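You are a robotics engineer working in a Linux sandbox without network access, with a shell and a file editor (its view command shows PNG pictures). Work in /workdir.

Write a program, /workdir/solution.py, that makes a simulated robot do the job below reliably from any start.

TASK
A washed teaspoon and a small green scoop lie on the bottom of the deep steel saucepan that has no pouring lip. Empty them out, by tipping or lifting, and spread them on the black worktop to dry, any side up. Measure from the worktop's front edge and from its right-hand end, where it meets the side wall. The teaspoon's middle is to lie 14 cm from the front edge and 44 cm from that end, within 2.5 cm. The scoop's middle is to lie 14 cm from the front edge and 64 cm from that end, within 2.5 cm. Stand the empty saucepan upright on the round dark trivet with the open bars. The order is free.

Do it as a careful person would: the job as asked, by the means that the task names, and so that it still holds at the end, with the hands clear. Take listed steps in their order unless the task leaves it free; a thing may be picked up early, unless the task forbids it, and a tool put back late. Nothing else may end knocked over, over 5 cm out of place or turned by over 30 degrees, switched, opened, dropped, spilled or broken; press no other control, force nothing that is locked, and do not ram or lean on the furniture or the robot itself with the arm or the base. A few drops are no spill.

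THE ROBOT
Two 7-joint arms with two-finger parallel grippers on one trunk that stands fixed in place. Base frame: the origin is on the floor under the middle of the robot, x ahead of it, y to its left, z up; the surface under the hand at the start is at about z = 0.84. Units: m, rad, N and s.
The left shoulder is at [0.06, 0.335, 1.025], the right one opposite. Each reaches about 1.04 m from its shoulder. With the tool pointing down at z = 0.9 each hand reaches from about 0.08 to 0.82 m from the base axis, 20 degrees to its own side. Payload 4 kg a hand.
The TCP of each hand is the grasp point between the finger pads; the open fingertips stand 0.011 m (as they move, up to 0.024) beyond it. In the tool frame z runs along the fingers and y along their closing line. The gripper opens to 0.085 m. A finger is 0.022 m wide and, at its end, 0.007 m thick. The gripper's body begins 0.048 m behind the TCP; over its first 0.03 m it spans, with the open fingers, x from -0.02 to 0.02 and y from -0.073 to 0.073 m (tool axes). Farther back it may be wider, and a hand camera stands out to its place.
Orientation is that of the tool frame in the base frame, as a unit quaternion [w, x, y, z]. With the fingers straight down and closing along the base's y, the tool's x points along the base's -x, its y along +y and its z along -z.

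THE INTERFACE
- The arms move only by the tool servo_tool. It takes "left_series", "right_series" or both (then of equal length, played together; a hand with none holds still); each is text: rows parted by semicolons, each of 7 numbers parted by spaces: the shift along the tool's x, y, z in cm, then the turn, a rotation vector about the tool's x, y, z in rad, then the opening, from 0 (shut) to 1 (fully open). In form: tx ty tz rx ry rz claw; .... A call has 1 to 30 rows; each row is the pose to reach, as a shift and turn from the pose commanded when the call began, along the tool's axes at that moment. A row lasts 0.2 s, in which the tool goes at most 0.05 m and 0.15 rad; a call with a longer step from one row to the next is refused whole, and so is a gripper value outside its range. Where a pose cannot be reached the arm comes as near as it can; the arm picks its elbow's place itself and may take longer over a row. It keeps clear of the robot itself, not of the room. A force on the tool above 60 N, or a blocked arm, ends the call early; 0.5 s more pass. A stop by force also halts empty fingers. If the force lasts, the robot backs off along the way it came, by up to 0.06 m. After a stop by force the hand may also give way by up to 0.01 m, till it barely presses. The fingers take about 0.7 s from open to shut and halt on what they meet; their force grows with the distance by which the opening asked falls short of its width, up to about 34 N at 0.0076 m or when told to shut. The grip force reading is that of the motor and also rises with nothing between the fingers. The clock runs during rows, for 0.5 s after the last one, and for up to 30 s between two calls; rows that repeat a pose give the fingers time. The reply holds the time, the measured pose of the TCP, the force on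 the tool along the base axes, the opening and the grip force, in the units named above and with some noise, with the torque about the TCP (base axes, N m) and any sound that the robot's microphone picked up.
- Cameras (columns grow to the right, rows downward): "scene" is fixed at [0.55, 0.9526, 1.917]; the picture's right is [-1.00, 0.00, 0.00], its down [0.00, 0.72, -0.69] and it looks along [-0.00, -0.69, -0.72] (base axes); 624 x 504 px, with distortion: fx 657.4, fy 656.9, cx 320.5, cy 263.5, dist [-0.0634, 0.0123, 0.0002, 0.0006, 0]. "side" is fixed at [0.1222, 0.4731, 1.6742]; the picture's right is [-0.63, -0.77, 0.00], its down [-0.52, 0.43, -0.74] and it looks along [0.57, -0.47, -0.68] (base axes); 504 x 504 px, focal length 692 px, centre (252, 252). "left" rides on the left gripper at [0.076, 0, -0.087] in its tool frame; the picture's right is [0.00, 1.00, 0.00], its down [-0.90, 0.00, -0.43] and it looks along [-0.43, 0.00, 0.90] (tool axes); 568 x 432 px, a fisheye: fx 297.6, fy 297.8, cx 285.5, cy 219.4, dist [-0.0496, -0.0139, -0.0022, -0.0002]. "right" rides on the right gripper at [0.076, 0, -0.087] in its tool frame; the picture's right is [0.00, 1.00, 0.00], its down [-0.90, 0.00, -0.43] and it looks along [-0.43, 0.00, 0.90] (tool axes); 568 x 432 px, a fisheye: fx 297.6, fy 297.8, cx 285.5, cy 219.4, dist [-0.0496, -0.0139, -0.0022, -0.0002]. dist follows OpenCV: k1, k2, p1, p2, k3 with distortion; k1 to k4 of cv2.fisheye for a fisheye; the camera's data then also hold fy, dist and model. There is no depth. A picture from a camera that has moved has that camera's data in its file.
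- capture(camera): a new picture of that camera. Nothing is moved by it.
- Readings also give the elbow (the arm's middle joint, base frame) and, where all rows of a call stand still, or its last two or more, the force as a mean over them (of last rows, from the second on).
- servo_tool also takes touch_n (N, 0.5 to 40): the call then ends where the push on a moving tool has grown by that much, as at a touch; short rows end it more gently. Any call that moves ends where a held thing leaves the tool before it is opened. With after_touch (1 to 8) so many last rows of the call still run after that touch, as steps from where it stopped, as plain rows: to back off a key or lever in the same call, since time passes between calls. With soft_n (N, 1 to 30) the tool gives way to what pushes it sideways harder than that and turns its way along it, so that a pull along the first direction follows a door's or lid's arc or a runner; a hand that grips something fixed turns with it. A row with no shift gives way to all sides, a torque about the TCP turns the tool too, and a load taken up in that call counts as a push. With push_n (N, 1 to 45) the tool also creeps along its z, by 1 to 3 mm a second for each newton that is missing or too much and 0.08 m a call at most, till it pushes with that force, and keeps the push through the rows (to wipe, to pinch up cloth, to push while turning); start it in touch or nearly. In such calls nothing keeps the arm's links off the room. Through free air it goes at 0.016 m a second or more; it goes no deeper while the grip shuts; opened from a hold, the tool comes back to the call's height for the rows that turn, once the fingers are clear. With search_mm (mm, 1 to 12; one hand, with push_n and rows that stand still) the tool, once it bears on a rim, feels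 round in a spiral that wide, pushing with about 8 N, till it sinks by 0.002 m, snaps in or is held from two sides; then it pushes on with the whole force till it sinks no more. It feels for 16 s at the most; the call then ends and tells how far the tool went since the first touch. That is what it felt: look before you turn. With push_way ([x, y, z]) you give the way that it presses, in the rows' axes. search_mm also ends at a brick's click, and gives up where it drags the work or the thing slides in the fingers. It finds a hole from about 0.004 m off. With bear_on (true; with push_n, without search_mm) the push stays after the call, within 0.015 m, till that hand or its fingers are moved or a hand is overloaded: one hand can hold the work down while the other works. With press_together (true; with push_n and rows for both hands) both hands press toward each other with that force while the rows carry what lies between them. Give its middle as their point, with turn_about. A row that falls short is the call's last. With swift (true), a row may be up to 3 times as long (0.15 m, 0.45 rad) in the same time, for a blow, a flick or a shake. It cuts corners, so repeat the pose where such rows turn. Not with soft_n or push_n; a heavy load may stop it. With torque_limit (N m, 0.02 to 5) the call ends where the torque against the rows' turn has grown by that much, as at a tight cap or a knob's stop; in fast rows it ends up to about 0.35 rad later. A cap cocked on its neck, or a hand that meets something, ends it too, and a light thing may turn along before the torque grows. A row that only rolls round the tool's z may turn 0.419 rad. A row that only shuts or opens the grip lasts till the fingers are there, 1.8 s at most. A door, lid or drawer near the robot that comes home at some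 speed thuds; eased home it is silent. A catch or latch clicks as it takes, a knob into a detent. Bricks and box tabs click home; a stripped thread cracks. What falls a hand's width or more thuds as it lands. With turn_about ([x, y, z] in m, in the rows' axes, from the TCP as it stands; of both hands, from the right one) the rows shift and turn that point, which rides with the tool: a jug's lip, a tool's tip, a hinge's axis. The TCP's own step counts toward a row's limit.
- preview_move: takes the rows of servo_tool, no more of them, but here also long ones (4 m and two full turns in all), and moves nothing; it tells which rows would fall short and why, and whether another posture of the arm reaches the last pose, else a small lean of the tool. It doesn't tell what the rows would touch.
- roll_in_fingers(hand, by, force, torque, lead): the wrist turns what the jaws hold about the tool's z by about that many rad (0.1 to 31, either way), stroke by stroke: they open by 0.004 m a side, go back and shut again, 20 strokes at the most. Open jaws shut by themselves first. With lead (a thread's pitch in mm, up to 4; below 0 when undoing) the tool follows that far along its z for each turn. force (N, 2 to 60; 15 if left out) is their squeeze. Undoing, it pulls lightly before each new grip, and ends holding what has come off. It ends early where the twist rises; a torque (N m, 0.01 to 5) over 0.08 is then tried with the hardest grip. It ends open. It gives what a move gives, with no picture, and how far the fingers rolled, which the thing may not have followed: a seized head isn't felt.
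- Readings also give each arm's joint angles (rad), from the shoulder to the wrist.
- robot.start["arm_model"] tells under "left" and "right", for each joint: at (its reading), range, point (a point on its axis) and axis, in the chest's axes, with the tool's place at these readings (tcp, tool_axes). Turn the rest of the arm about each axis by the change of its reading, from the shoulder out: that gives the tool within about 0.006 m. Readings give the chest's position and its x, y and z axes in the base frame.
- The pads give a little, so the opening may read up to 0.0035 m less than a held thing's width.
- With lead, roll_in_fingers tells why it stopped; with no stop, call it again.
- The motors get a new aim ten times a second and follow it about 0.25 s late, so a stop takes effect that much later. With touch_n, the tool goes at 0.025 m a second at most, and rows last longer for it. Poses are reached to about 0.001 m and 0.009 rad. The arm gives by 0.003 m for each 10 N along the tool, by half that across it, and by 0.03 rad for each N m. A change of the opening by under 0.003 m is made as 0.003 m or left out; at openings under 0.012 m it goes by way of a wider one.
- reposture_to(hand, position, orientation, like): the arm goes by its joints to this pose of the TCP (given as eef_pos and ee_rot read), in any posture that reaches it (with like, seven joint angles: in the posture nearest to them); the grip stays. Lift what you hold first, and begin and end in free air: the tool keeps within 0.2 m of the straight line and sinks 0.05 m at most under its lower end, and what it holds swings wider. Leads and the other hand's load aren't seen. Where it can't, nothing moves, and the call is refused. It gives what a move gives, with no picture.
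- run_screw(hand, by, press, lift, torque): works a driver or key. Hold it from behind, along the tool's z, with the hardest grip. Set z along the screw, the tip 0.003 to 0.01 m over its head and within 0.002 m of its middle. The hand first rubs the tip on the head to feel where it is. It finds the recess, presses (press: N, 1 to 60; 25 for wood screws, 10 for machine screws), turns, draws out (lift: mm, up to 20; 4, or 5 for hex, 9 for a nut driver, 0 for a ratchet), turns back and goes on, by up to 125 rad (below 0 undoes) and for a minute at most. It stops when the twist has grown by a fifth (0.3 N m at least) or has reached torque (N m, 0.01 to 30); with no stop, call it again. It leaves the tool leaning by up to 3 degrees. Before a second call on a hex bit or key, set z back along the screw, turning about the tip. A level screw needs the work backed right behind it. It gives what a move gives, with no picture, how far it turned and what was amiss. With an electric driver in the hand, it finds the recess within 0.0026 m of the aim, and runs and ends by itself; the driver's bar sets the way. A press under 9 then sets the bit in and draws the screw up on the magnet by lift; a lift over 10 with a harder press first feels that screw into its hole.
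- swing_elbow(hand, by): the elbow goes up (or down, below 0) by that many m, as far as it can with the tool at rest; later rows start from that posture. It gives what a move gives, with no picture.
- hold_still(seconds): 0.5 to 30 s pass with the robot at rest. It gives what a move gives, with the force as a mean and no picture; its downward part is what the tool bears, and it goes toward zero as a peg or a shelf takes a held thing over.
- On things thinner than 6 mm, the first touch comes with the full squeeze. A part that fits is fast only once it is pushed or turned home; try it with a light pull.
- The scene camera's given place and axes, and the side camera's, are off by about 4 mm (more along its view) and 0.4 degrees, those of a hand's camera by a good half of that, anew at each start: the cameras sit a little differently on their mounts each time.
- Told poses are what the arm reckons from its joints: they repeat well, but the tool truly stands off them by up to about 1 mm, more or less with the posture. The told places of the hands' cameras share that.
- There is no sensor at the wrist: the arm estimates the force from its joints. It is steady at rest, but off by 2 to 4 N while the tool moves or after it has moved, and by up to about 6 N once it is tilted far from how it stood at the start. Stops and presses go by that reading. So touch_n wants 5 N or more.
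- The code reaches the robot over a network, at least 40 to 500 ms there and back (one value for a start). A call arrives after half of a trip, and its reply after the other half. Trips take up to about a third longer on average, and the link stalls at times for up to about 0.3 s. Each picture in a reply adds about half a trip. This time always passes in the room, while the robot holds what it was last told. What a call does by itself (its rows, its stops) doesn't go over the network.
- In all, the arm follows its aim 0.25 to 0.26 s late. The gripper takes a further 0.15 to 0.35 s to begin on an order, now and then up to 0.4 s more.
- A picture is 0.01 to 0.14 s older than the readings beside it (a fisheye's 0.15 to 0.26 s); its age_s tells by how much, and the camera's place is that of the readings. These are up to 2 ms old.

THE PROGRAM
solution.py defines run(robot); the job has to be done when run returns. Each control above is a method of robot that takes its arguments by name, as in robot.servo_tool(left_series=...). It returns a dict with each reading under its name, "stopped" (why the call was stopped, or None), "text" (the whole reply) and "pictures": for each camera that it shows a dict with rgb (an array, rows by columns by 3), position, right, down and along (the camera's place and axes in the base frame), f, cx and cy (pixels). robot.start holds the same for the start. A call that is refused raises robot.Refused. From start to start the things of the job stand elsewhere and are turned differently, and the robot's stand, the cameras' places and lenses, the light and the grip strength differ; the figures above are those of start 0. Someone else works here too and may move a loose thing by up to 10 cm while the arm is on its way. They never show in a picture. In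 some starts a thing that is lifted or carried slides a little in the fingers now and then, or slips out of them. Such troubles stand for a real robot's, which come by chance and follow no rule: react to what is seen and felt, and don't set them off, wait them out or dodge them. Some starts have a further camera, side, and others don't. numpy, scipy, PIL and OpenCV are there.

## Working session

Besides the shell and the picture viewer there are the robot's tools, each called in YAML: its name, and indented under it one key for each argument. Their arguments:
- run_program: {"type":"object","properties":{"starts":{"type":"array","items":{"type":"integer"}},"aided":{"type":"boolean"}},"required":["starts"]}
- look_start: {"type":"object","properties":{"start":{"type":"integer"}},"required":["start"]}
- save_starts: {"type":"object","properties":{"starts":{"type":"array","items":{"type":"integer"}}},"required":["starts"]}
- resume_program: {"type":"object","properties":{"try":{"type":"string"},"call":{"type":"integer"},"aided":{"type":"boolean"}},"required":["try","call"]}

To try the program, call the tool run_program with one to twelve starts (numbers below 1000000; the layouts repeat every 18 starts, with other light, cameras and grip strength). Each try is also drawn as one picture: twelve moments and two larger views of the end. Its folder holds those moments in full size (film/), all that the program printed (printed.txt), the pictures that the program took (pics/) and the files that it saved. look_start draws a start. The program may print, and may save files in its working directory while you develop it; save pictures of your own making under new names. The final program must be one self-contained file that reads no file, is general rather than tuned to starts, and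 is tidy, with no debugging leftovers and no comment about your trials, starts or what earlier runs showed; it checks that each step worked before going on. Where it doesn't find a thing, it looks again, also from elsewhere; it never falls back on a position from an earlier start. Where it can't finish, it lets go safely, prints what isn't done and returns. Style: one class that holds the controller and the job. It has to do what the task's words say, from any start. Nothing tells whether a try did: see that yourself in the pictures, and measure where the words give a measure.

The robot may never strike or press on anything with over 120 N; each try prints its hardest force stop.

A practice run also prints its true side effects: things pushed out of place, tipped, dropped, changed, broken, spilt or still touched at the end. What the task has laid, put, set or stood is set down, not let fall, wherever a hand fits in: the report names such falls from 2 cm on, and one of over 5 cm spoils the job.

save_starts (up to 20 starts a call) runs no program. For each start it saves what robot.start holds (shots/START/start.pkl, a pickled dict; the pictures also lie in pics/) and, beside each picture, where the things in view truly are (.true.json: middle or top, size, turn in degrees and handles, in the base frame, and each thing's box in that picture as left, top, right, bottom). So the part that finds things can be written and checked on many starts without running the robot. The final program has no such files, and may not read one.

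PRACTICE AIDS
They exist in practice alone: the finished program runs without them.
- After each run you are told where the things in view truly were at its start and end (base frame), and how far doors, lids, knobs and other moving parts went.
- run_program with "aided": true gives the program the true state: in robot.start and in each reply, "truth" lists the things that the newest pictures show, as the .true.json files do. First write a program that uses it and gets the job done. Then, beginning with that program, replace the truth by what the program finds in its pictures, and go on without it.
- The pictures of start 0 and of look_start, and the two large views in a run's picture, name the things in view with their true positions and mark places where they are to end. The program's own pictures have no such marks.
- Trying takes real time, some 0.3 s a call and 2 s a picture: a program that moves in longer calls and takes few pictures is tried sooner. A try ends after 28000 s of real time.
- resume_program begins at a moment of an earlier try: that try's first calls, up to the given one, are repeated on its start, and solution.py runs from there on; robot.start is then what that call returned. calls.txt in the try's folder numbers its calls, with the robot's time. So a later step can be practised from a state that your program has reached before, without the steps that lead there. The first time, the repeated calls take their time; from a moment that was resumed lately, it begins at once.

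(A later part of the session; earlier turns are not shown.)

```bash
cd /workdir && sed -n 1,360p src/c_job.py
```

```text
class SaucepanJob:
    """Finds the things, plans the arms' moves, and does the job one checked step at a time."""

    def __init__(self, robot):
        self.robot = robot
        self.state = robot.start
        self.arms = {hand: self.read_arm(hand) for hand in HANDS}
        self.openings = {hand: min(self.width(hand), FULL_OPENING) for hand in HANDS}
        self.rests = {hand: self.joints(hand) for hand in HANDS}
        self.first_views = {hand: (self.tool(hand), self.view_of(hand, robot.start)) for hand in HANDS}
        self.random = np.random.default_rng(0)
        self.worktop = self.clutter = None
        self.places = {}
        self.done = set()
        self.mishaps = 0

    # Readings and the arms' geometry

    def tool(self, hand):
        w, x, y, z = self.state[hand + "_ee_rot"]
        return pose(self.state[hand + "_eef_pos"], Rotation.from_quat([x, y, z, w]).as_rotvec())

    def joints(self, hand):
        return np.array(self.state[hand + "_joint angles"], float)

    def width(self, hand):
        return float(self.state[hand + "_width"])

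    def upward_force(self, hand):
        return float(self.state[hand + "_wrist_force"][2])

    def read_arm(self, hand):
        model = self.state["arm_model"][hand]
        axes = np.array(self.state["chest axes"])
        chest = pose(self.state["chest position"], Rotation.from_matrix(axes.T).as_rotvec())
        tool = pose(model["tcp"], Rotation.from_matrix(np.transpose(model["tool_axes"])).as_rotvec())
        return {"at": np.array(model["at"]), "range": np.array(model["range"]), "tool": chest @ tool,
                "points": carry(chest, np.array(model["point"])), "axes": np.array(model["axis"]) @ axes}

    def chain(self, hand, joints):
        """The tool's pose and the joints' points and axes at given joint angles."""
        arm = self.arms[hand]
        turns = pose(arm["points"], arm["axes"] * (joints - arm["at"])[..., None]) @ pose(-arm["points"])
        total, points, axes = np.eye(4), [], []
        for index in range(7):
            total = total @ turns[..., index, :, :]
            points.append(total[..., :3, :3] @ arm["points"][index] + total[..., :3, 3])
            axes.append(total[..., :3, :3] @ arm["axes"][index])
        return total @ arm["tool"], np.stack(points, -2), np.stack(axes, -2)

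    def solve(self, hand, joints, targets, rounds, freedom=1.0):
        """The joint angles that reach poses by the least motion, and by how much they miss."""
        for _ in range(rounds + 1):
            reached = joints
            tool, points, axes = self.chain(hand, joints)
            error = np.concatenate([targets[..., :3, 3] - tool[..., :3, 3],
                                    turn_of(targets @ np.linalg.inv(tool))], -1)
            columns = np.concatenate([np.cross(axes, tool[..., None, :3, 3] - points), axes], -1)
            weighted = columns * np.reshape(freedom, (-1, 1))
            normal = np.swapaxes(columns, -1, -2) @ weighted + 1e-4 * np.eye(6)
            step = (weighted @ np.linalg.solve(normal, error[..., None]))[..., 0]
            joints = joints + step / np.maximum(np.abs(step).max(-1, keepdims=True) / 0.4, 1)
            joints[..., 3] = joints[..., 3].clip(0.05)
        return reached, np.abs(error).max(-1)

    def posture(self, hand, targets, elbow):
        """Elbow-up joint angles for poses, with the upper arm rolled by a given angle."""
        arm = self.arms[hand]
        wrists = targets[:, :3, 3] - WRIST_TO_TCP * targets[:, :3, 2] - arm["points"][1]
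        joints = np.tile([0.0, 0.6, elbow, 1.2, 0.0, 1.0, 0.0], (len(targets), 1))
        joints[:, 0] = np.arctan2(wrists[:, 1], wrists[:, 0]) * np.sign(arm["axes"][0][2])
        joints[:, 6] = heading_of(np.linalg.inv(self.chain(hand, joints)[0]) @ targets)
        return wrap(self.solve(hand, joints, targets, 12, (1, 1, 0, 1, 1, 1, 1))[0])

    def limbs(self, hand, joints):
        """The tool's pose, and points along the arm from the shoulder to the TCP."""
        tool, points, _ = self.chain(hand, joints)
        knots = np.concatenate([points[..., 1::2, :], tool[..., None, :3, 3]], -2)
        shares = np.linspace(0, 1, 6)[1:, None]
        line = knots[..., :-1, None, :] * (1 - shares) + knots[..., 1:, None, :] * shares
        return tool, line.reshape(*line.shape[:-3], -1, 3)

    def moment(self, hand, joints, pans):
        """The load on the shoulder, in kg m, of an arm that bears the pan."""
        tool, points, _ = self.chain(hand, joints)
        places = np.stack([points[..., 3, :], points[..., 5, :], tool[..., :3, 3], pans[..., :3, 3]], -2)
        return np.linalg.norm((places - points[..., 1:2, :])[..., :2], axis=-1) @ MASSES

    # Free room

    def room_gap(self, points):
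        """How far points are from the walls, the wall cupboards and other things on the worktop."""
        x, y, z = np.moveaxis(inside(self.worktop, points), -1, 0)
        rows = np.round((x + 0.3) / CELL).astype(int).clip(0, self.clutter.shape[0] - 1)
        columns = np.round(y / CELL).astype(int).clip(0, self.clutter.shape[1] - 1)
        return np.minimum.reduce([y - WALL_FITTINGS, DEPTH - x,
                                  block_gap(CUPBOARD_FRONT - x, CUPBOARD_BOTTOM - z),
                                  block_gap(self.clutter[rows, columns], z - CLUTTER_HEIGHT)])

    def arm_gap(self, hand, joints, other_joints):
        """How far an arm and its hand are from the room, and the arm from the worktop and its fellow."""
        tool, line = self.limbs(hand, joints)
        other = self.limbs(HANDS[hand == "left"], other_joints)[1]
        links = line[..., :-2, :]
        return np.minimum.reduce([
            self.room_gap(links).min(-1) - LINK_RADIUS,
            links[..., 2].min(-1) - TOP - PAN_HEIGHT - LINK_RADIUS + 0.03,
            self.room_gap(carry(tool, hand_points(0.06)[::3])).min(-1),
            np.linalg.norm(line[..., None, :] - other, axis=-1).min((-1, -2)) - 0.17,
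        ])

    def choose(self, paths, costs, allowed=None, pans=None, batches=6):
        """The best of some tool paths that an arm can follow: its hand, index and joint angles."""
        costs = costs + self.random.random(len(costs)) * min(0.3 * self.mishaps, 1.0)
        wrists = paths[..., :3, 3] - WRIST_TO_TCP * paths[..., :3, 2]
        queues = {}
        for hand in HANDS:
            spans = np.linalg.norm(wrists - self.arms[hand]["points"][1], axis=-1)
            near = np.flatnonzero((spans.max(1) < 0.728) & (spans.min(1) > 0.27))
            queues[hand] = near[np.argsort(costs[near] + 5 * (spans[near].max(1) - 0.68).clip(0))]
        for elbow in (0.0, 0.6, -0.6):
            for batch in range(batches):
                options = []
                for hand, queue in queues.items():
                    picks = queue[batch * 150:][:150]
                    if len(picks) and allowed:
                        picks = picks[allowed(picks)]
                    if len(picks):
                        joints, strain = self.follow(hand, self.posture(hand, paths[picks, 0], elbow), paths[picks])
                        if pans is not None:
                            moment = self.moment(hand, joints, pans[picks]).max(1)
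                            strain += np.where(moment < SHOULDER_LIMIT, 3 * (moment - SHOULDER_LIMIT + 0.2).clip(0), np.inf)
                        way = np.abs(joints[:, 0] - self.joints(hand)).max(1)
                        total = costs[picks] + strain + 0.15 * way + 0.3 * self.is_out(HANDS[hand == "left"])
                        best = total.argmin()
                        options.append((total[best], hand, picks[best], joints[best, 0]))
                if options and min(options)[0] < np.inf:
                    return min(options)[1:]
        return None

    def follow(self, hand, joints, paths):
        """The joint angles along paths, and a cost for coming near limits: infinite if one is passed."""
        track, worst = [], 0
        for index in range(paths.shape[1]):
            joints, error = self.solve(hand, joints, paths[:, index], 4)
            track.append(joints)
            worst = np.maximum(worst, error)
        track = np.stack(track, 1)
        low, high = self.arms[hand]["range"].T
        slack = np.minimum(track - low, high - track).min((1, 2))
        gap = self.arm_gap(hand, track, self.rests[HANDS[hand == "left"]]).min(1)
        swing = np.abs(np.diff(track, axis=1, prepend=track[:, :1])).max((1, 2))
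        strain = 2 * (0.5 - slack).clip(0) + 15 * (0.05 - gap).clip(0) + 2 * (swing - 0.4).clip(0)
        return track, np.where((worst < 0.002) & (slack > 0.15) & (gap > 0.015) & (swing < 0.8), strain, np.inf)

    # Moves

    def is_out(self, hand):
        return np.abs(self.tool(hand) - self.chain(hand, self.rests[hand])[0]).max() > 0.03

    def servo(self, hand, targets, **options):
        steps = np.linalg.inv(self.tool(hand)) @ targets
        claw = np.full((len(steps), 1), min(self.openings[hand] / FULL_OPENING, 1.0))
        rows = np.hstack([100 * steps[:, :3, 3], turn_of(steps), claw])
        series = "; ".join(" ".join(f"{number:.4f}" for number in row) for row in rows)
        self.state = self.robot.servo_tool(**{hand + "_series": series}, **options)

    def move(self, hand, targets, step=0.03, **options):
        """Takes the tool through poses till something stops it; gives how far it stays from the last."""
        rows = [self.tool(hand)]
        for target in np.reshape(targets, (-1, 4, 4)):
            change = np.linalg.inv(rows[-1]) @ target
            size = max(np.linalg.norm(change[:3, 3]), np.linalg.norm(turn_of(change)) / 4)
            rows += list(between(rows[-1], target, np.linspace(0, 1, int(size / step) + 2)[1:]))
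        for first in range(1, len(rows), 30):
            part = np.array(rows[first:first + 30])
            self.servo(hand, part, **options)
            if self.state["stopped"] or np.linalg.norm(self.tool(hand)[:3, 3] - part[-1, :3, 3]) > 0.012:
                break
        return np.linalg.norm(self.tool(hand)[:3, 3] - rows[-1][:3, 3])

    def go(self, hand, targets, step=0.03, **options):
        """A move that has to reach its end."""
        if self.move(hand, targets, step, **options) > 0.012 or self.state["stopped"]:
            raise RuntimeError(f"the {hand} hand stopped short ({self.state['stopped'] or 'out of reach'})")

    def grip(self, hand, opening):
        if abs(opening - self.openings[hand]) > 0.001:
            self.openings[hand] = opening
            self.servo(hand, self.tool(hand)[None])

    def holds(self, hand):
        return self.openings[hand] == 0 and self.width(hand) > 0.001

    def reposture(self, hand, joints, splits=2):
        target = self.chain(hand, joints)[0]
        x, y, z, w = Rotation.from_matrix(target[:3, :3]).as_quat().tolist()
        try:
            self.state = self.robot.reposture_to(hand=hand, position=target[:3, 3].tolist(),
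                                                 orientation=[w, x, y, z], like=joints.tolist())
        except self.robot.Refused:
            if not splits:
                raise
            self.reposture(hand, (self.joints(hand) + joints) / 2, splits - 1)
            self.reposture(hand, joints, splits - 1)
        if self.state["stopped"]:
            raise RuntimeError(f"the {hand} arm was stopped on its way ({self.state['stopped']})")

    def travel(self, hand, goal):
        """Takes an empty hand to a posture by the joints, over two other postures where it has to."""
        direct = np.linspace(self.joints(hand), goal, 4)
        low, high = self.arms[hand]["range"].T
        spread = np.outer((0, 1, 1, 0), (0.5, 1, 0.3, 1, 0.3, 1, 0))
        for count, scale in ((1, 0.0), (150, 0.15), (150, 0.3), (300, 0.5)):
            routes = (direct + scale * spread * self.random.standard_normal((count, 4, 7))).clip(low, high)
            tracks = np.linspace(routes[:, :-1], routes[:, 1:], 14, axis=2).reshape(count, -1, 7)
            points = carry(self.chain(hand, tracks)[0], hand_points(self.openings[hand])[::2])
            gaps = [self.arm_gap(hand, tracks, self.joints(HANDS[hand == "left"])),
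                    points[..., 2].min(-1) - TOP - 0.03]
            if "pan" in self.places:
                gaps.append(pan_gap(self.places["pan"], points).min(-1))
            free = np.all([gap.min(1) > min(0.022, *(gap[0, [0, -1]] - 0.003)) for gap in gaps], 0)
            if free.any():
                lengths = np.linalg.norm(np.diff(routes[free], axis=1), axis=-1).sum(1)
                for joints in routes[free][lengths.argmin(), 1:] if scale else [goal]:
                    self.reposture(hand, joints)
                return
        raise RuntimeError(f"there is no free way for the {hand} arm")

    def park(self, hand):
        if self.is_out(hand):
            self.travel(hand, self.rests[hand])

    def bring(self, hand, joints, opening):
        """Gets the other arm out of the way and this one to a posture."""
        self.park(HANDS[hand == "left"])
        self.travel(hand, joints)
        self.grip(hand, opening)

    def choose_rests(self):
        """Picks for each arm a folded posture, as far out to its own side as the room allows."""
        for hand, side in zip(HANDS, (1, -1)):
            headings = side * np.radians(np.arange(30, -31, -5))
            tools = flat(*self.arms[hand]["points"][1, :2], TOP + 0.31, headings) @ shift(0.31) @ aim(0)
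            joints = self.posture(hand, tools, 0.0)
            gaps = self.arm_gap(hand, joints, self.rests[HANDS[hand == "left"]])
            self.rests[hand] = joints[np.minimum(gaps, 0.03).argmax()]

    def let_go(self):
        """Sets down whatever a hand holds, and lifts the hands clear."""
        for hand in HANDS:
            self.state = self.robot.hold_still(seconds=0.5)
            if self.holds(hand):
                height = self.tool(hand)[2, 3] - TOP
                self.move(hand, shift(z=-height) @ self.tool(hand), 0.003, touch_n=7)
                self.grip(hand, self.width(hand) + 0.02)
            height = self.tool(hand)[2, 3] - TOP
            if height < 0.14:
                self.move(hand, shift(z=0.15 - height) @ self.tool(hand), 0.005, touch_n=20)

    # Looking

    def view_of(self, camera, reply):
        view = make_view(reply["pictures"][camera])
        if camera in HANDS:
            opening = np.clip(self.width(camera), 0, FULL_OPENING)
            view = without(view, carry(self.tool(camera), hand_blocks(opening)[:13]), 4)
        return view

    def snap(self, camera):
        return self.view_of(camera, self.robot.capture(camera=camera))

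    def fixed_views(self):
        return [self.snap(camera) for camera in self.robot.start["pictures"] if camera not in HANDS]

    def look(self, target, points, distance, tried=(), slant=0.0):
        """A hand's view of some points from near a given slant, and from a place not yet tried."""
        headings, slants = combinations(np.radians(np.arange(0, 360, 15)), np.radians(np.arange(-10, 51, 10)))
        tools = aim(headings, slants + CAMERA_PITCH - 0.17)
        eyes = target - distance * aim(headings, slants)[:, :3, 2]
        tools[:, :3, 3] = eyes - tools[:, :3, :3] @ CAMERA_PLACE
        first_tool, first_view = self.first_views["left"]
        shown = sample(first_view, "grey", carry(first_tool @ np.linalg.inv(tools), points))[1].mean(1)
        costs = 2 * np.abs(slants - slant) + 4 * (1 - shown)
        for view in tried:
            costs += 3 * (np.linalg.norm(eyes - view["place"], axis=1) < 0.09)
        plan = self.choose(tools[:, None], costs)
        if plan is None:
            raise RuntimeError("no hand can get a view of the place")
        self.bring(plan[0], plan[2], FULL_OPENING)
        return self.snap(plan[0])

    def detect(self, name, view, near=None, reach=0.09):
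        """The pose of a thing in a view, or None, and whether the view leaves no doubt about it."""
        if name == "pan":
            found, rim, handle = detect_pan(view, self.worktop)
            return (found if rim > 0.65 else None), rim > 0.8 and handle > 0.6
        if "pan" in self.places:
            view = floor_and_worktop(view, self.places["pan"])
        if name == "trivet":
            found, score = detect_trivet(view, self.worktop)
            return (found if score > 0.35 else None), score > 0.55
        floor = self.places["pan"][2, 3] + PAN_FLOOR if self.in_pan(near) else TOP
        detector = detect_teaspoon if name == "teaspoon" else detect_scoop
        found, score = detector(view, flat(*near[:2, 3], floor), reach)
        found[2, 3] = self.places["pan"][2, 3] + PAN_FLOOR if self.in_pan(found) else TOP
        return (found if score > 0.35 else None), score > 0.45

    def in_pan(self, place):
        return apart(place, self.places["pan"]) < PAN_INSIDE

    def find(self, name, hints=()):
        """Finds a thing from close above: where it was, at hinted places, then all over the worktop."""
        spots = [self.worktop @ shift(x, y) for x, y in ((0.3, 0.65), (0.45, 0.35), (0.15, 0.35), (0.5, 0.7),
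                                                         (0.15, 0.7), (0.3, 0.95), (0.3, 0.15))]
        known = [self.places[name]] * 2 if name in self.places else []
        queue = [*known[:1], *hints, *known[1:], *spots]
        points = {"pan": np.vstack([circle(PAN_RADIUS, PAN_HEIGHT, 12), handle_edge(1)[:8]]),
                  "trivet": circle(TRIVET_RADIUS, 0.0, 12)}.get(name, circle(0.07, 0.0, 12))
        tried = []
        while queue and len(tried) < 14:
            spot = queue.pop(0)
            try:
                view = self.look(spot[:3, 3], carry(spot, points), 0.30 if name == "pan" else 0.26, tried)
            except RuntimeError:
                self.let_go()
                continue
            tried.append(view)
            found, sure = self.detect(name, view, spot, 0.16)
            if found is not None and sure and apart(found, spot) < 0.06:
                self.places[name] = found
                return view
            if found is not None and sum(apart(found, pose(old["place"])) < 0.15 for old in tried) < 3:
                queue.insert(0, found)
        raise RuntimeError(f"the {name} was not found")

    def survey(self):
        """Finds the worktop, the pan and the trivet, and maps what else stands about."""
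        close = [view for _, view in self.first_views.values()]
        fixed = [self.view_of(camera, self.robot.start) for camera in self.robot.start["pictures"]
                 if camera not in HANDS]
        for _ in range(4):
            self.worktop = search_worktop(close + fixed)
            if self.worktop is not None:
                break
            for hand in HANDS:
                roll = -np.sign(self.joints(hand)[6]) * 1.2
                self.go(hand, shift(z=0.02) @ self.tool(hand) @ flat(0, 0, 0, roll))
            close += [self.snap(hand) for hand in HANDS]
            fixed = self.fixed_views()
        else:
            raise RuntimeError("the worktop's edges were not found")
        for name in ("pan", "trivet"):
            sightings = [self.detect(name, view) for view in fixed + close]
            for found, _ in sorted(sightings, key=lambda sighting: not sighting[1]):
                if found is not None:
                    self.places.setdefault(name, found)
        self.clutter = clutter_gaps([], self.worktop, None)
```

```bash
cd /workdir && sed -n 360,700p src/c_job.py
```

```text
        self.clutter = clutter_gaps([], self.worktop, None)
        self.choose_rests()
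        for x, y in ((0.12, 0.3), (0.2, 0.25), (0.12, 0.55), (0.3, 0.3)):
            spot = self.worktop @ shift(x, y)
            close.append(self.look(spot[:3, 3], carry(spot, circle(0.15, 0.0, 12)), 0.4))
            refined = refine_worktop(close, self.worktop)
            if refined is not None:
                self.worktop = refined
                break
        else:
            raise RuntimeError("the worktop's edges could not be measured")
        close += [self.find("trivet"), self.find_pan()]
        self.clutter = clutter_gaps(close, self.worktop, self.places["pan"])
        return close[-1]

    def find_pan(self):
        """Finds the pan; by the trivet, where it may stand raised or aslant, from two sides."""
        views = [self.find("pan")]
        pan = self.places["pan"]
        if apart(pan, self.places["trivet"]) < PAN_RADIUS + TRIVET_RADIUS + 0.02 or pan[2, 3] > TOP + 0.008:
            views.append(self.look(pan[:3, 3], carry(pan, np.vstack(pan_blocks())[::4]), 0.33, views, 0.7))
            pan = fit_pan([without_walls(view, self.worktop) for view in views], pan,
                          (0.004, 0.004, 0.004, 0.08, 0.08, 0.03))[0]
            for view in views:
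                self.spot_trivet(view, pan)
        if len(views) == 1 or tilt_of(pan) < 0.06:
            pan = flat(*pan[:2, 3], TOP + TRIVET_HEIGHT * (pan[2, 3] > TOP + TRIVET_HEIGHT / 2), heading_of(pan))
        self.places["pan"] = pan
        return views[0]

    def spot_trivet(self, view, pan):
        """Follows the trivet if a view shows it moved; tells whether the view shows it at all."""
        self.places["pan"] = pan
        found, sure = self.detect("trivet", view)
        if sure and apart(found, self.places["trivet"]) > 0.015:
            self.places["trivet"] = found
        return sure

    def check_pan(self, view):
        """Makes sure that the pan has not been moved; gives its pose as a view shows it."""
        found, rim, _ = fit_pan([without_walls(view, self.worktop)], self.places["pan"],
                                (0.004, 0.004, 0.003, 0, 0, 0.02))
        if rim < 0.5 or apart(found, self.places["pan"]) > 0.012:
            raise RuntimeError("the pan is no longer where it was")
        return found

    # The utensils

    def goal(self, name):
        return self.worktop @ shift(*GOALS[name])

    def note_if_laid(self, name):
        place = self.places[name]
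        laid = apart(place, self.goal(name)) < 0.012 and not self.in_pan(place)
        (self.done.add if laid else self.done.discard)(name)

    def grasps(self, name):
        """The ways to take a utensil past the pan's wall: tool poses in its frame, openings, widths, costs."""
        place, pan = self.places[name], self.places["pan"]
        others = [carry(self.places[other], utensil_points(other)) for other in GOALS
                  if other != name and other in self.places]
        found = []
        for along, width, skew, price in GRIPS[name]:
            for offset in (0.0, -0.006, 0.006, -0.012, 0.012):
                opening = width + 0.018 + 2 * abs(offset)
                flip, twist, tilt, lean = combinations((0, np.pi), np.linspace(-skew, skew, 5 if skew > 0.3 else 3),
                                                       np.radians(np.arange(-36, 37, 6)), np.radians(np.arange(-24, 25, 6)))
                holds = flat(along, 0, 0.008, flip + twist) @ shift(y=offset) @ aim(0, tilt, lean)
                points, shut = hand_points(opening), hand_points(width)
                lowest = np.minimum(*(carry(holds, part)[..., 2].min(1) for part in (points, shut)))
                holds = holds @ shift(z=(lowest - 0.001) / -holds[:, 2, 2])
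                tips = carry(holds, vec(0, 0, shut[:, 2].max())[None])[:, 0, 2]
                placed = carry(place @ holds, points)
                gaps = pan_gap(pan, placed).min(1)
                costs = (price + 0.6 * np.abs(tilt) + 1.5 * np.abs(lean) + 0.6 * np.abs(twist)
                         + 25 * abs(offset) + 150 * (0.011 - gaps).clip(0))
                for other in others:
                    nearest = np.linalg.norm(placed[:, points[:, 2] > 0.015, None] - other, axis=-1).min((1, 2))
                    costs += 150 * (0.012 - nearest).clip(0)
                keep = (gaps > 0.005) & (tips < 0.007 + width / 6)
                found += [(hold, opening, width, cost) for hold, cost in zip(holds[keep], costs[keep])]
        return sorted(found, key=lambda grasp: grasp[-1])[:2000]

    def plan_fetch(self, name, grasps, pan, batches=6):
        """A plan to lay a utensil at its goal with the pan standing at a given pose, or None."""
        place = self.places[name]
        if self.in_pan(place):
            place = pan @ np.linalg.inv(self.places["pan"]) @ place
        turns, lifts = combinations(np.radians(np.arange(-90, 91, 30)), (0.03, PAN_HEIGHT + 0.015))
        goals = flat(*self.goal(name)[:3, 3], heading_of(place) + turns)
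        high = shift(z=PAN_HEIGHT + 0.015)
        across = between(shift(z=lifts) @ place, shift(z=lifts + place[2, 3] - TOP) @ goals, np.linspace(0, 1, 8))
        starts = np.broadcast_to([high @ place, place], (len(goals), 2, 4, 4))
        ways = np.concatenate([starts, across, goals[:, None], (high @ goals)[:, None]], axis=1)
        gaps = pan_gap(pan, carry(ways[:, 2:], utensil_points(name))).min(2)
        free = np.flatnonzero(gaps.min(1) > np.minimum(0.008, gaps[:, 0] - 0.001))
        if not grasps or not len(free):
            return None
        grasp, way = combinations(np.arange(len(grasps)), free)
        holds, openings, widths, costs = map(np.array, zip(*grasps))
        paths = ways[way] @ holds[grasp, None]

        def clears_pan(picks):
            return pan_gap(pan, carry(paths[picks, 3:], hand_points(0.05))).min((1, 2)) > 0.008

        plan = self.choose(paths, costs[grasp] + 0.3 * np.abs(turns[way]) + 4 * lifts[way], clears_pan, batches=batches)
        if plan is None:
            return None
        hand, index, joints = plan
        return hand, joints, paths[index], openings[grasp[index]], widths[grasp[index]]

    def fetch(self, name, hand, joints, path, opening, width):
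        """Picks a utensil up, lays it at its goal and looks where it lies."""
        above, grasp, *across, goal, away = path
        self.bring(hand, joints, opening)
        if self.in_pan(self.places[name]):
            view = self.snap(hand)
            self.check_pan(view)
            found, sure = self.detect(name, view, self.places["pan"])
            if sure and apart(found, self.places[name]) > 0.02:
                raise RuntimeError(f"the {name} is no longer where it was")
        self.go(hand, [above, shift(z=0.006) @ grasp], 0.005, touch_n=8)
        self.move(hand, shift(z=-0.005) @ grasp, 0.0015, touch_n=6)
        # The fingertips are to end on the floor when shut, though they swing and may stand aslant.
        lowest = [carry(grasp, hand_points(span))[:, 2].min() for span in (opening, width)]
        height = self.tool(hand)[2, 3] + max(lowest[0] - lowest[1] + 0.0005, -0.0015)
        self.go(hand, shift(z=0.005) @ self.tool(hand))
        self.go(hand, shift(z=height - grasp[2, 3]) @ grasp)
        self.grip(hand, 0.0)
        if not (self.holds(hand) and width / 2 - 0.003 < self.width(hand) < width + 0.008):
            self.grip(hand, opening)
            raise RuntimeError(f"the fingers missed the {name}")
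        self.go(hand, across[0], 0.015)
        self.go(hand, [*across[1:], shift(z=0.015) @ goal], 0.025)
        if not self.holds(hand):
            raise RuntimeError(f"the {name} slipped out")
        self.move(hand, shift(z=-0.005) @ goal, 0.002, touch_n=6)
        self.grip(hand, opening)
        self.places[name] = self.goal(name)
        self.move(hand, [shift(z=0.02) @ goal, away], 0.02)
        self.find(name, [self.places["pan"]])
        self.note_if_laid(name)

    # The pan

    def stand(self):
        """Where the pan is to stand: on the trivet's middle, but clear of the back wall."""
        x, y, z = inside(self.worktop, self.places["trivet"][:3, 3])
        return self.worktop @ shift(min(x, DEPTH - PAN_RADIUS - 0.009), y, z)

    def pan_ways(self, pan, ends, lift):
        """Pan poses from over its place, down, up, across at a height, down on the ends and up again."""
        sag = PAN_INSIDE * tilt_of(pan)
        start = shift(z=max(TOP + lift + sag - pan[2, 3], 0.012)) @ pan
        stops = shift(z=TOP + lift - ends[:, 2, 3]) @ ends
        across = between(start, stops, np.linspace(0, 1, 10))
        starts = np.broadcast_to([shift(z=0.07) @ pan, pan], (len(ends), 2, 4, 4))
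        ways = np.concatenate([starts, across, ends[:, None], (shift(z=0.07) @ ends)[:, None]], axis=1)
        gaps = self.room_gap(carry(ways[:, 1:-1], np.vstack(pan_blocks()))).min(2)
        return ways, gaps.min(1) > np.minimum(0.004, gaps[:, 0] - 0.002)

    def plan_carry(self, pan, batches=6):
        """A plan to take the pan by its handle from a given pose to the trivet, or None."""
        turns = np.radians(np.arange(-120, 121, 8))
        ends = flat(*self.stand()[:3, 3], heading_of(pan) + turns)
        ways, free = self.pan_ways(pan, ends, TRIVET_HEIGHT + 0.026)
        paths = ways[free] @ HANDLE_HOLD
        plan = self.choose(paths, 0.3 * np.abs(turns[free]), pans=ways[free], batches=batches)
        return plan and (plan[0], plan[2], ways[free][plan[1]])

    def set_pan_down(self, hand, end, opening):
        """Lowers the pan till it touches and on till the hand no longer bears it, then leaves it."""
        if not self.holds(hand):
            raise RuntimeError("the pan slipped out")
        hanging = self.upward_force(hand)
        self.move(hand, shift(z=-0.003) @ end, 0.002, touch_n=7)
        for _ in range(6):
            if self.upward_force(hand) < hanging + PAN_WEIGHT:
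                self.go(hand, shift(z=-0.003) @ self.tool(hand))
        self.grip(hand, opening)
        self.move(hand, shift(z=0.07) @ self.tool(hand), 0.015)

    def carry_pan(self, hand, joints, way):
        """Carries the pan by its handle toward the trivet, watching both, and sets it down."""
        above, start, lifted, *_, over, _, _ = way
        self.bring(hand, joints, 0.065)
        self.check_pan(self.snap(hand))
        self.go(hand, [above, start] @ HANDLE_HOLD, 0.005, touch_n=8)
        seen = np.linalg.inv(self.tool(hand)) @ self.check_pan(self.snap(hand))
        self.grip(hand, 0.0)
        if not 0.014 < self.width(hand) < 0.03:
            self.grip(hand, 0.065)
            raise RuntimeError("the fingers missed the pan's handle")
        pan, hold = lifted, HANDLE_HOLD
        self.go(hand, pan @ hold, 0.006)
        for _ in range(20):
            view = self.snap(hand)
            sag = measure_sag(without_walls(view, self.worktop), self.tool(hand) @ seen)
            hold = sagging(-sag) @ HANDLE_HOLD
            self.spot_trivet(view, self.tool(hand) @ np.linalg.inv(hold))
            stop = flat(*self.stand()[:2, 3], over[2, 3], heading_of(over))
            if np.abs(self.tool(hand) - pan @ hold).max() > 0.02:
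                self.go(hand, pan @ hold, 0.006)
            if np.allclose(pan, stop) or (sag > 0.1 and apart(pan, stop) > PAN_RADIUS + TRIVET_RADIUS + 0.02):
                break
            legs = np.ceil(max(apart(pan, stop) / 0.06, np.linalg.norm(turn_of(np.linalg.inv(pan) @ stop)) / 0.35, 1))
            pan = between(pan, stop, [1 / legs])[0]
            self.go(hand, pan @ hold, 0.012)
        self.places["pan"] = flat(*pan[:2, 3], TOP + TRIVET_HEIGHT * np.allclose(pan, stop), heading_of(pan))
        self.set_pan_down(hand, self.places["pan"] @ hold, 0.065)

    def plan_turn(self, serves):
        """A plan to move the pan by its rim, if possible to a pose for which serves finds a plan."""
        pan, trivet = self.places["pan"], self.places["trivet"]
        angle, side, tilt = combinations(np.radians(np.arange(50, 311, 20)), (-1, 1), np.radians([-12, 0, 12]))
        holds = flat(0, 0, 0, angle) @ shift(*RIM_HOLD) @ aim(side * np.pi / 2, tilt)
        x, y, turns = combinations((-0.04, 0, 0.05), (-0.06, 0, 0.06), np.radians(np.arange(-175, 176, 14)))
        spots = carry(self.worktop, inside(self.worktop, pan[:3, 3]) + vec(x, y, 0))
        ends = flat(spots[:, 0], spots[:, 1], TOP, heading_of(pan) + turns)
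        ways, free = self.pan_ways(pan, ends, 0.022 + TRIVET_HEIGHT * (apart(pan, trivet) < 0.19))
        free &= (apart(ends, trivet) > 0.2) & (inside(self.worktop, spots)[:, 0] > 0.13)
        for name, length in LENGTHS.items():
            free &= apart(ends, self.goal(name)) > PAN_RADIUS + length / 2 + 0.02
            if not self.in_pan(self.places[name]):
                free &= apart(ends, self.places[name]) > PAN_RADIUS + length / 2 + 0.02
        # The handle is to point at the shoulder of the arm that will carry the pan to the trivet.
        shoulder = min((arm["points"][1] for arm in self.arms.values()),
                       key=lambda point: apart(pose(point), trivet))
        bearing = np.arctan2(*(shoulder - spots).T[1::-1])
        costs = np.abs(wrap(heading_of(ends) - bearing)) + 6 * np.hypot(x, y) + 0.1 * np.abs(turns)
        plans = []
        for index in np.flatnonzero(free)[np.argsort(costs[free])]:
            paths = ways[index] @ holds[:, None]
            plan = self.choose(paths, np.abs(np.sin(angle)) + 2 * np.abs(tilt),
                               pans=np.broadcast_to(ways[index], paths.shape))
            if plan:
                plans.append((plan[0], plan[2], paths[plan[1]], ends[index]))
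                if serves(ends[index]):
                    return plans[-1]
                if len(plans) == 40:
                    break
        if not plans:
            raise RuntimeError("no hand can take the pan by its rim")
        return plans[0]

    def turn_pan(self, hand, joints, path, pan):
        """Lifts the pan a little by its rim and sets it down at another pose."""
        above, grasp, *across, end, _ = path
        self.bring(hand, joints, 0.036)
        self.check_pan(self.snap(hand))
        self.go(hand, [above, grasp], 0.005, touch_n=8)
        self.check_pan(self.snap(hand))
        self.grip(hand, 0.0)
        if not (self.holds(hand) and self.width(hand) < 0.011):
            self.grip(hand, 0.036)
            raise RuntimeError("the fingers missed the pan's rim")
        self.go(hand, across[0], 0.006)
        self.go(hand, across[1:], 0.015)
        self.places["pan"] = pan
        self.set_pan_down(hand, end, 0.036)

    def note_if_stood(self):
        pan = self.places["pan"]
        stood = apart(pan, self.stand()) < 0.02 and pan[2, 3] > TOP + TRIVET_HEIGHT / 2 and tilt_of(pan) < 0.06
        (self.done.add if stood else self.done.discard)("pan")

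    # The job

    def step(self, view=None):
        """Looks how things stand and does the next thing that is needed; tells whether all is done."""
        view = view or self.find_pan()
        self.note_if_stood()
        for name in GOALS:
            if name not in self.done:
                found, sure = self.detect(name, view, self.places["pan"], 0.05)
                if sure and self.in_pan(found):
                    self.places[name] = found
                else:
                    self.find(name, [self.places["pan"], self.goal(name)])
                self.note_if_laid(name)
        grasps = {name: self.grasps(name) for name in GOALS if name not in self.done}
        for name in grasps:
            plan = self.plan_fetch(name, grasps[name], self.places["pan"])
            if plan:
                self.fetch(name, *plan)
                return False
        stuck = [name for name in grasps if self.in_pan(self.places[name])]
        if stuck:
            self.turn_pan(*self.plan_turn(
                lambda pan: any(self.plan_fetch(name, grasps[name], pan, 1) for name in stuck)))
        elif "pan" not in self.done:
            if self.places["pan"][2, 3] == TOP and not self.spot_trivet(view, self.places["pan"]):
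                self.find("trivet")
            plan = self.plan_carry(self.places["pan"])
            if plan:
                self.carry_pan(*plan)
            else:
                self.turn_pan(*self.plan_turn(lambda pan: self.plan_carry(pan, 1)))
        elif grasps:
            raise RuntimeError(f"no hand can take the {' or the '.join(grasps)}")
        else:
            for name in GOALS:
                self.find(name)
                self.note_if_laid(name)
        return len(self.done) == 3 and not grasps

    def work(self):
        troubles = (RuntimeError, self.robot.Refused)
        try:
            view = self.survey()
            for _ in range(24):
                try:
                    if self.step(view):
                        break
                except troubles as trouble:
                    print(f"Looking again: {trouble}.")
                    self.mishaps += 1
                    self.let_go()
                view = None
            for hand in HANDS:
                self.park(hand)
        except troubles as trouble:
            print(f"Giving up: {trouble}.")
        left = [name for name in (*GOALS, "pan") if name not in self.done]
        print(f"Not in place: the {', the '.join(left)}." if left else "All is in place.")


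def run(robot):
    SaucepanJob(robot).work()
```

```bash
cd /workdir && cat build.sh dev/tail.py dev/lg.py dev/ed.py dev/harness.py dev/fake.py; ls runs; ls dev
```

```text
#!/bin/bash
# build.sh final | dev | truth
cd /workdir; cat src/[a-y]_*.py > solution.py
[ "$1" = dev ] && sed 's/__USE_TRUTH__/False/' dev/tail.py >> solution.py
[ "$1" = truth ] && sed 's/__USE_TRUTH__/True/' dev/tail.py >> solution.py
python3 -m py_compile solution.py && wc -l solution.py


import pickle, sys, time, traceback
np.set_printoptions(precision=3, suppress=True, linewidth=220)
USE_TRUTH = __USE_TRUTH__
TRUE_NAMES = {"pan": "saucepan", "trivet": "trivet", "teaspoon": "teaspoon", "scoop": "measuring scoop"}


def true_pose(name, t):
    yaw = np.radians(t["yaw"])
    if name == "pan":
        return flat(*t["centre"][:2], t["foot_top_z"][0], yaw) @ shift(-0.083)
    if name == "trivet":
        return flat(*t["centre"][:2], t["foot_top_z"][1], yaw)
    h = np.array(t["handles"][0]) - t["centre"]
    return flat(*t["centre"][:2], t["foot_top_z"][0], np.arctan2(h[1], h[0]))


class Spy:
    def __init__(s, robot):
        s.r = robot; s.start = robot.start; s.Refused = robot.Refused; s.n = 0; s.truth = {}; s.fresh = {}; s.clock = 0
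        s.note(robot.start)
    def note(s, rep):
        if rep.get("truth") is not None and rep.get("pictures"):
            s.fresh = {t["name"]: t for t in rep["truth"]}; s.truth.update(s.fresh)
        s.clock = rep.get("clock", s.clock)
    def __getattr__(s, k):
        def call(**kw):
            s.n += 1
            try:
                rep = getattr(s.r, k)(**kw)
            except s.Refused as x:
                say(f"#{s.n} REFUSED {k} {x}"); raise
            s.note(rep)
            h = kw.get("hand") or ("left" if "left_series" in kw else "right")
            if k != "capture":
                extra = [l for l in rep["text"].split("\n") if not l.startswith(("left_", "right_", "chest", "clock", "left joints", "right joints", "stopped"))]
                LOG.append(f"#{s.n} t{s.clock:.1f} {k[:5]} {h[0]} {kw.get('touch_n','')} p{np.array(rep[h+'_eef_pos'])} F{np.array(rep[h+'_wrist_force']).round(1)} M{np.array(rep[h+'_moment']).round(2)} w{rep[h+'_width']} g{rep[h+'_grip_force']} q{np.array(rep[h+'_joint angles']).round(2)} {(rep['stopped'] or '')[:70]} {extra or ''}")
                if rep["stopped"] and not kw.get("touch_n"): say(f"#{s.n} STOP {rep['stopped']}")
            return rep
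        return call


LOG, SHOTS_LOG = [], []
def say(t): LOG.append("> " + t)


class DevJob(SaucepanJob):
    def snap(s, cam):
        v = super().snap(cam); v["n"] = s.robot.n
        SHOTS_LOG.append(dict(n=s.robot.n, cam=cam, width=s.width(cam) if cam in HANDS else None, truth=dict(s.robot.fresh), places=dict(s.places), worktop=s.worktop, why=sys._getframe(1).f_code.co_name + "/" + sys._getframe(2).f_code.co_name))
        LOG.append(f"#{s.robot.n} snap {cam} {SHOTS_LOG[-1]['why']} eye{v['place']} " + " ".join(f"{k}{np.array(s.robot.fresh[m]['centre'])}y{s.robot.fresh[m]['yaw']}t{s.robot.fresh[m]['tilt']}" for k, m in TRUE_NAMES.items() if m in s.robot.fresh))
        return v
    def detect(s, name, view, *a):
        found, sure = super().detect(name, view, *a); t = s.robot.fresh.get(TRUE_NAMES[name]); err = None
        if t and found is not None:
            D = np.linalg.inv(true_pose(name, t)) @ found; err = np.r_[D[:3, 3] * 1000, np.degrees(heading_of(D))].round(0)
        LOG.append(f"   detect {name} #{view.get('n')} {None if found is None else found[:3, 3]} sure {sure} err {err}")
        if USE_TRUTH and "n" in view:
            if t is None or (a and name in GOALS and apart(true_pose(name, t), a[0]) > (a[1] if len(a) > 1 else 0.09) + 0.04): return None, False
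            return true_pose(name, t), True
        return found, sure
    def fetch(s, name, hand, joints, path, opening, width):
        g = path[1]; say(f"#{s.robot.n} fetch {name}/{hand[0]} tilt{np.degrees(np.arccos(min(1,-g[2,2]))):.0f} ln{np.degrees(np.arcsin(g[2,1])):.0f} o{opening*1000:.0f} w{width*1000:.0f} gap{1000*pan_gap(s.places['pan'],carry(g,hand_points(opening))).min():.0f}")
        super().fetch(name, hand, joints, path, opening, width)
    def turn_pan(s, hand, joints, path, pan):
        d = inside(s.places["pan"], path[1][:3, 3]); say(f"#{s.robot.n} turn/{hand[0]} at{np.degrees(np.arctan2(d[1],d[0])):.0f} tilt{np.degrees(np.arccos(min(1,-path[1][2,2]))):.0f} by{np.degrees(wrap(heading_of(pan)-heading_of(s.places['pan']))):.0f} to{pan[:2,3]}")
        super().turn_pan(hand, joints, path, pan)
    def check_pan(s, view):
        found, rim, h = fit_pan([without_walls(view, s.worktop)], s.places["pan"], (0.004, 0.004, 0.003, 0, 0, 0.02))
        LOG.append(f"   detect check #{view['n']} {rim:.2f} {1000*apart(found, s.places['pan']):.0f}"); return super().check_pan(view)
    def find_pan(s):
        v = super().find_pan(); t = s.robot.truth.get("saucepan"); p = s.places["pan"]
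        if t: LOG.append(f"   detect PAN z{p[2,3]:.3f} tilt{np.degrees(tilt_of(p)):.0f}/{t['tilt']}")
        return v
    def carry_pan(s, hand, joints, path):
        say(f"#{s.robot.n} carry/{hand[0]} by{np.degrees(wrap(heading_of(path[-1])-heading_of(path[0]))):.0f}")
        super().carry_pan(hand, joints, path)
    def let_go(s):
        LOG.append("LET GO " + str(sys.exc_info()[1])); super().let_go()


_measure_sag = measure_sag
def measure_sag(view, pan):
    a = _measure_sag(view, pan); t = SHOTS_LOG[-1]["truth"].get("saucepan", {})
    LOG.append(f"   detect sag {np.degrees(a):.1f} t{t.get('tilt')} f{t.get('foot_top_z', [0])[0]}"); return a


def run(robot):
    job = DevJob(Spy(robot))
    try:
        job.work()
    except Exception:
        say(traceback.format_exc()); traceback.print_exc()
    finally:
        open("log.txt", "w").write("\n".join(LOG) + "\n")
        pickle.dump(dict(shots=SHOTS_LOG, clutter=job.clutter, worktop=job.worktop, start_truth=robot.start.get("truth")), open("log.pkl", "wb"))
import sys,re
# lg.py run [from to] : compact log
f=f'/workdir/runs/{sys.argv[1]}/log.txt'; a,b=(int(sys.argv[2]),int(sys.argv[3])) if len(sys.argv)>3 else (None,None)
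n=0
for l in open(f):
    l=l.rstrip(); m=re.match(r'(> )?#(\d+)',l)
    if m: n=int(m.group(2))
    l=re.sub(r'\s+',' ',l).replace('[ ','[').replace(' ]',']')
    if a is None:
        if l.startswith(('>','LET')): print(l[:110])
        elif l.startswith(' detect') and '#None' not in l:
            l=re.sub(r'\[[^\]]*\] sure ','',l,count=1)[8:].replace('True err ','').replace('False err','?').replace('. ',' ').replace('.]',']').replace('-0 ','0 ').replace('teaspoon','sp').replace('scoop','sc').replace('trivet','tr').replace('None sure ? None','-').replace('check','ck')
            print(l,end='; ')
    elif a<=n<=b: print(l[:250])
print()
A,B,C,T='/workdir/src/a_head.py','/workdir/src/b_see.py','/workdir/src/c_job.py','/workdir/dev/tail.py'
def sub(f,a,b,n=1):
    s=open(f).read(); assert s.count(a)>=1,(f,a); open(f,'w').write(s.replace(a,b) if n==0 else s.replace(a,b,n))
def between_(f,a,b,new):
    s=open(f).read(); i=s.index(a); j=s.index(b,i); open(f,'w').write(s[:i]+new+s[j:])
import sys,pickle,glob,json,time; sys.path.insert(0,'/workdir/dev'); sys.path.insert(0,'/workdir')
for _f in sorted(glob.glob('/workdir/src/[a-y]_*.py')): exec(open(_f).read())
from mont import *
from tr import truth
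np.set_printoptions(precision=4,suppress=True,linewidth=200)
def true_frame(T):
    w=T['black stone worktop']; return flat(*w['top'],np.radians(w['yaw']+90))@shift(-0.34,-0.89)
def true_pan(T):
    p=T['saucepan']; return flat(*p['centre'][:2],p['foot_top_z'][0],np.radians(p['yaw']))@shift(-0.083)
def true_trivet(T):
    p=T['trivet']; return flat(*p['centre'][:2],0.858,np.radians(p['yaw']))
def tool_of(d,h):
    q=d[h+'_ee_rot']; return pose(d[h+'_eef_pos'],Rotation.from_quat([*q[1:],q[0]]).as_rotvec())
def start_views(i,cams=('left','right','scene','side')):
    d=pickle.load(open(f'/workdir/shots/{i}/start.pkl','rb')); V=[]
    for c in cams:
        if c not in d['pictures']: continue
        v=make_view(d['pictures'][c]); v['name']=c
        if c in HANDS: v=without(v,carry(tool_of(d,c),hand_blocks(0.085)[:13]),4)
        V.append(v)
    return d,V
def hand_view(stem,opening=0.085):
    p=loadpic(stem); v=make_view(p); v['rgb']=p['rgb']
    if v['fisheye']:
        Rc=np.column_stack([[0,1,0],[-0.9035,0,-0.4286],[-0.4286,0,0.9035]]); T=np.eye(4); T[:3,:3]=v['axes'].T@Rc.T; T[:3,3]=v['place']-T[:3,:3]@CAMERA_PLACE
        v['tool']=T; v=without(v,carry(T,hand_blocks(opening)[:13]),4)
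    return v
def diff(A,B):
    D=np.linalg.inv(B)@A; return np.r_[D[:3,3]*1000,np.degrees(turn_of(D))].round(1)
SHOTS=list(range(36))+[52,70]
def draw(im,v,pts,col,r=1):
    px,ok=project(v,pts.reshape(-1,3))
    for p in px[ok]: cv2.circle(im,(int(round(p[0]*4)),int(round(p[1]*4))),r*2,col,-1,cv2.LINE_AA,2)
def gam(rgb,g=0.6): return (255*(np.asarray(rgb)/255.)**g).astype(np.uint8)[...,::-1].copy()
SPOON=np.vstack([s[0] for s in spoon_outlines()]); SCOOP=np.vstack([circle(0.014,0.012,20)-(0.026,0,0),vec(np.linspace(-0.01,0.04,10),0,0.012)])
TRUE_NAMES = {"pan": "saucepan", "trivet": "trivet", "teaspoon": "teaspoon", "scoop": "measuring scoop"}
def true_pose(name, t):
    yaw = np.radians(t["yaw"])
    if name == "pan": return flat(*t["centre"][:2], t["foot_top_z"][0], yaw) @ shift(-0.083)
    if name == "trivet": return flat(*t["centre"][:2], t["foot_top_z"][1], yaw)
    h = np.array(t["handles"][0]) - t["centre"]
    return flat(*t["centre"][:2], t["foot_top_z"][0], np.arctan2(h[1], h[0]))
def run_shots(run):
    L=pickle.load(open(f'/workdir/runs/{run}/log.pkl','rb')); pics=sorted(p for p in glob.glob(f'/workdir/runs/{run}/pics/*.png') if not p.split('/')[-1].startswith('000'))
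    for s,p in zip(L['shots'],pics):
        assert p.endswith(s['cam']+'.png'); s['stem']=p[:-4]; s['run']=run
    return L['shots']
def shot_view(s): return hand_view(s['stem'],min(max(s['width'] or 0,0),0.085))
exec(open('/workdir/dev/harness.py').read())
class Refused(Exception): pass
class FakeRobot:
    Refused=Refused
    def __init__(s,i):
        s.start=pickle.load(open(f'/workdir/shots/{i}/start.pkl','rb')); s.st=dict(s.start); T=truth(i); s.T=T
        s.F=true_frame(T); s.P={'pan':true_pan(T),'trivet':true_trivet(T)}
        for n,m in (('teaspoon','teaspoon'),('scoop','measuring scoop')): s.P[n]=flat(*T[m]['centre'][:2],0.845,np.radians(T[m]['yaw']+180))
        s.held=None; s.t=0; s.log=[]; s.minwall=9
    def setq(s,h,q):
        T=s.job.chain(h,q)[0]; x,y,z,w=Rotation.from_matrix(T[:3,:3]).as_quat()
        s.st={**s.st,h+'_joint angles':q.tolist(),h+'_eef_pos':T[:3,3].tolist(),h+'_ee_rot':[w,x,y,z],'stopped':None}
        if s.held and s.held[0]==h:
            for n,rel in s.held[1].items(): s.P[n]=T@rel
    def hold_still(s,seconds): return s.st
    def reposture_to(s,hand,position,orientation,like):
        s.t+=0.5+np.abs(np.array(like)-s.st[hand+'_joint angles']).max()/0.33; s.setq(hand,np.array(like)); return s.st
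    def servo_tool(s,left_series=None,right_series=None,touch_n=None):
        h='left' if left_series else 'right'; rows=np.array([[float(x) for x in r.split()] for r in (left_series or right_series).split(';')])
        T0=tool_of(s.st,h); q=np.array(s.st[h+'_joint angles']); assert len(rows)<=30; prev=np.eye(4)
        for r in rows:
            P=pose(r[:3]/100,r[3:6]); D=np.linalg.inv(prev)@P; prev=P; assert np.linalg.norm(D[:3,3])<=0.05 and np.linalg.norm(turn_of(D))<=0.15
            s.t+=max(0.2,np.linalg.norm(D[:3,3])/0.025 if touch_n else 0)
            T=T0@P
            low=carry(T,hand_points(s.st[h+'_width']))[:,2].min()
            fl=0.845 if apart(T,s.P['pan'])<0.08 else 0.84
            if touch_n and low<fl: s.st={**s.st,'stopped':'touch'}; break
            q,e=s.job.solve(h,q,T,6); lim=s.job.arms[h]['range']
            if e>0.003 or (q<lim[:,0]).any() or (q>lim[:,1]).any(): print('   !!! servo trouble',e,q)
            s.setq(h,q)
        s.t+=0.8; w=rows[-1,6]*0.085; T=tool_of(s.st,h)
        if w==0 and not s.held:
            d=inside(s.P['pan'],T[:3,3]); n=None
            if d[2]>0.04: n,w='pan',(0.02 if np.hypot(*d[:2])>0.11 else 0.004)
            else:
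                n=min(GOALS,key=lambda n:np.linalg.norm(inside(T,carry(s.P[n],vec(np.linspace(-.03,.03,13),0,0.008)))[:,:2],axis=1).min()); w=0.007 if n=='teaspoon' else (0.028 if inside(s.P[n],T[:3,3])[0]<-0.012 else 0.012)
            ns=[n]+([m for m in GOALS if apart(s.P[m],s.P['pan'])<0.08] if n=='pan' else [])
            s.held=(h,{m:np.linalg.inv(T)@s.P[m] for m in ns},w)
        elif w==0: w=s.held[2]
        elif s.held and s.held[0]==h:
            for m in s.held[1]:
                z=(0.858 if apart(s.P[m],s.P['trivet'])<0.05 else 0.84) if m=='pan' else (0.845 if apart(s.P[m],s.P['pan'])<0.08 else 0.84)
                s.P[m]=flat(*s.P[m][:2,3],z,heading_of(s.P[m]))
            s.held=None
        s.st={**s.st,h+'_width':w,h+'_wrist_force':[0,0,-6 if s.held and 'pan' in s.held[1] and s.P['pan'][2,3]>(0.859 if apart(s.P['pan'],s.P['trivet'])<0.05 else 0.841) else 0]}; return s.st
import __main__
class FakeJob(SaucepanJob):
    verbose=False
    def snap(s,c):
        s.robot.t+=0.3; v=dict(s.first_views[c][1]); v['place']=carry(s.tool(c),np.array([CAMERA_PLACE]))[0]; return v
    def detect(s,name,view,near=None,reach=.09):
        p=s.robot.P[name]
        return (p.copy(),True) if near is None or name in('pan','trivet') or apart(p,near)<reach+0.03 else (None,False)
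    def check_pan(s,v): return s.places['pan']
    def note(s,t): s.robot.log.append(t)
    def fetch(s,name,hand,joints,path,opening,width):
        g=path[1]; s.note(f'{name}/{hand[0]} tilt{np.degrees(np.arccos(min(1,-g[2,2]))):.0f} ln{np.degrees(np.arcsin(g[2,1])):.0f} o{opening*1000:.0f} w{width*1000:.0f} gap{1000*pan_gap(s.places["pan"],carry(g,hand_points(opening))).min():.0f}'); super().fetch(name,hand,joints,path,opening,width)
    def turn_pan(s,hand,joints,path,pan):
        d=inside(s.places['pan'],path[1][:3,3]); s.note(f'turn/{hand[0]} at{np.degrees(np.arctan2(d[1],d[0])):.0f} tilt{np.degrees(np.arccos(min(1,-path[1][2,2]))):.0f} by{np.degrees(wrap(heading_of(pan)-heading_of(s.places["pan"]))):.0f} sh{(inside(s.worktop,pan[:3,3])-inside(s.worktop,s.places["pan"][:3,3]))[:2].round(2)}'); super().turn_pan(hand,joints,path,pan)
    def carry_pan(s,hand,joints,path):
        s.note(f'carry/{hand[0]} by{np.degrees(wrap(heading_of(path[-1])-heading_of(path[0]))):.0f}'); super().carry_pan(hand,joints,path)
def fake(i,prep=None):
    global refine_worktop,clutter_gaps,measure_sag,fit_pan
    measure_sag=lambda v,p:0.0
    fit_pan=lambda v,p,s:(p,1,1)
    r=FakeRobot(i)
    if prep: prep(r)
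    refine_worktop=lambda v,f:r.F
    def cg(views,w,p):
        g=inside(w,level_grid(w,(-0.3,DEPTH),(0,1.4),CELL)); x,y=g[...,0],g[...,1]
        taken=(np.hypot(x-0.295,y-0.898)<0.05)|(np.hypot(x-0.3,y-0.93)<0.05)|((abs(x-0.1)<0.085)&(abs(y-0.152)<0.085))
        if not views: taken&=False
        taken[-1,-1]=1
        return (distance_transform_edt(~taken)-1)*CELL
    clutter_gaps=cg
    j=FakeJob(r); r.job=j; t=time.time(); j.work()
    print(i,f'T{r.t:.0f} cpu{time.time()-t:.0f}',' | '.join(r.log),flush=True)
    return j
if __name__=='__main__':
    for i in map(int,sys.argv[1:]): fake(i)
002_start16
004_start9
005_start9
006_start9
007_start9
008_start9
009_start0
009_start11
010_start0
011_start0
012_start1
012_start10
012_start13
012_start16
012_start2
013_start10
014_start1
015_start1
016_start1
017_start1
018_start1
018_start10
018_start3
018_start6
e1.py
e2.py
e3.py
e4.py
e5.py
e6.py
ed.py
exp_head.py
fake.py
harness.py
lg.py
lib.py
mont.py
tail.py
```

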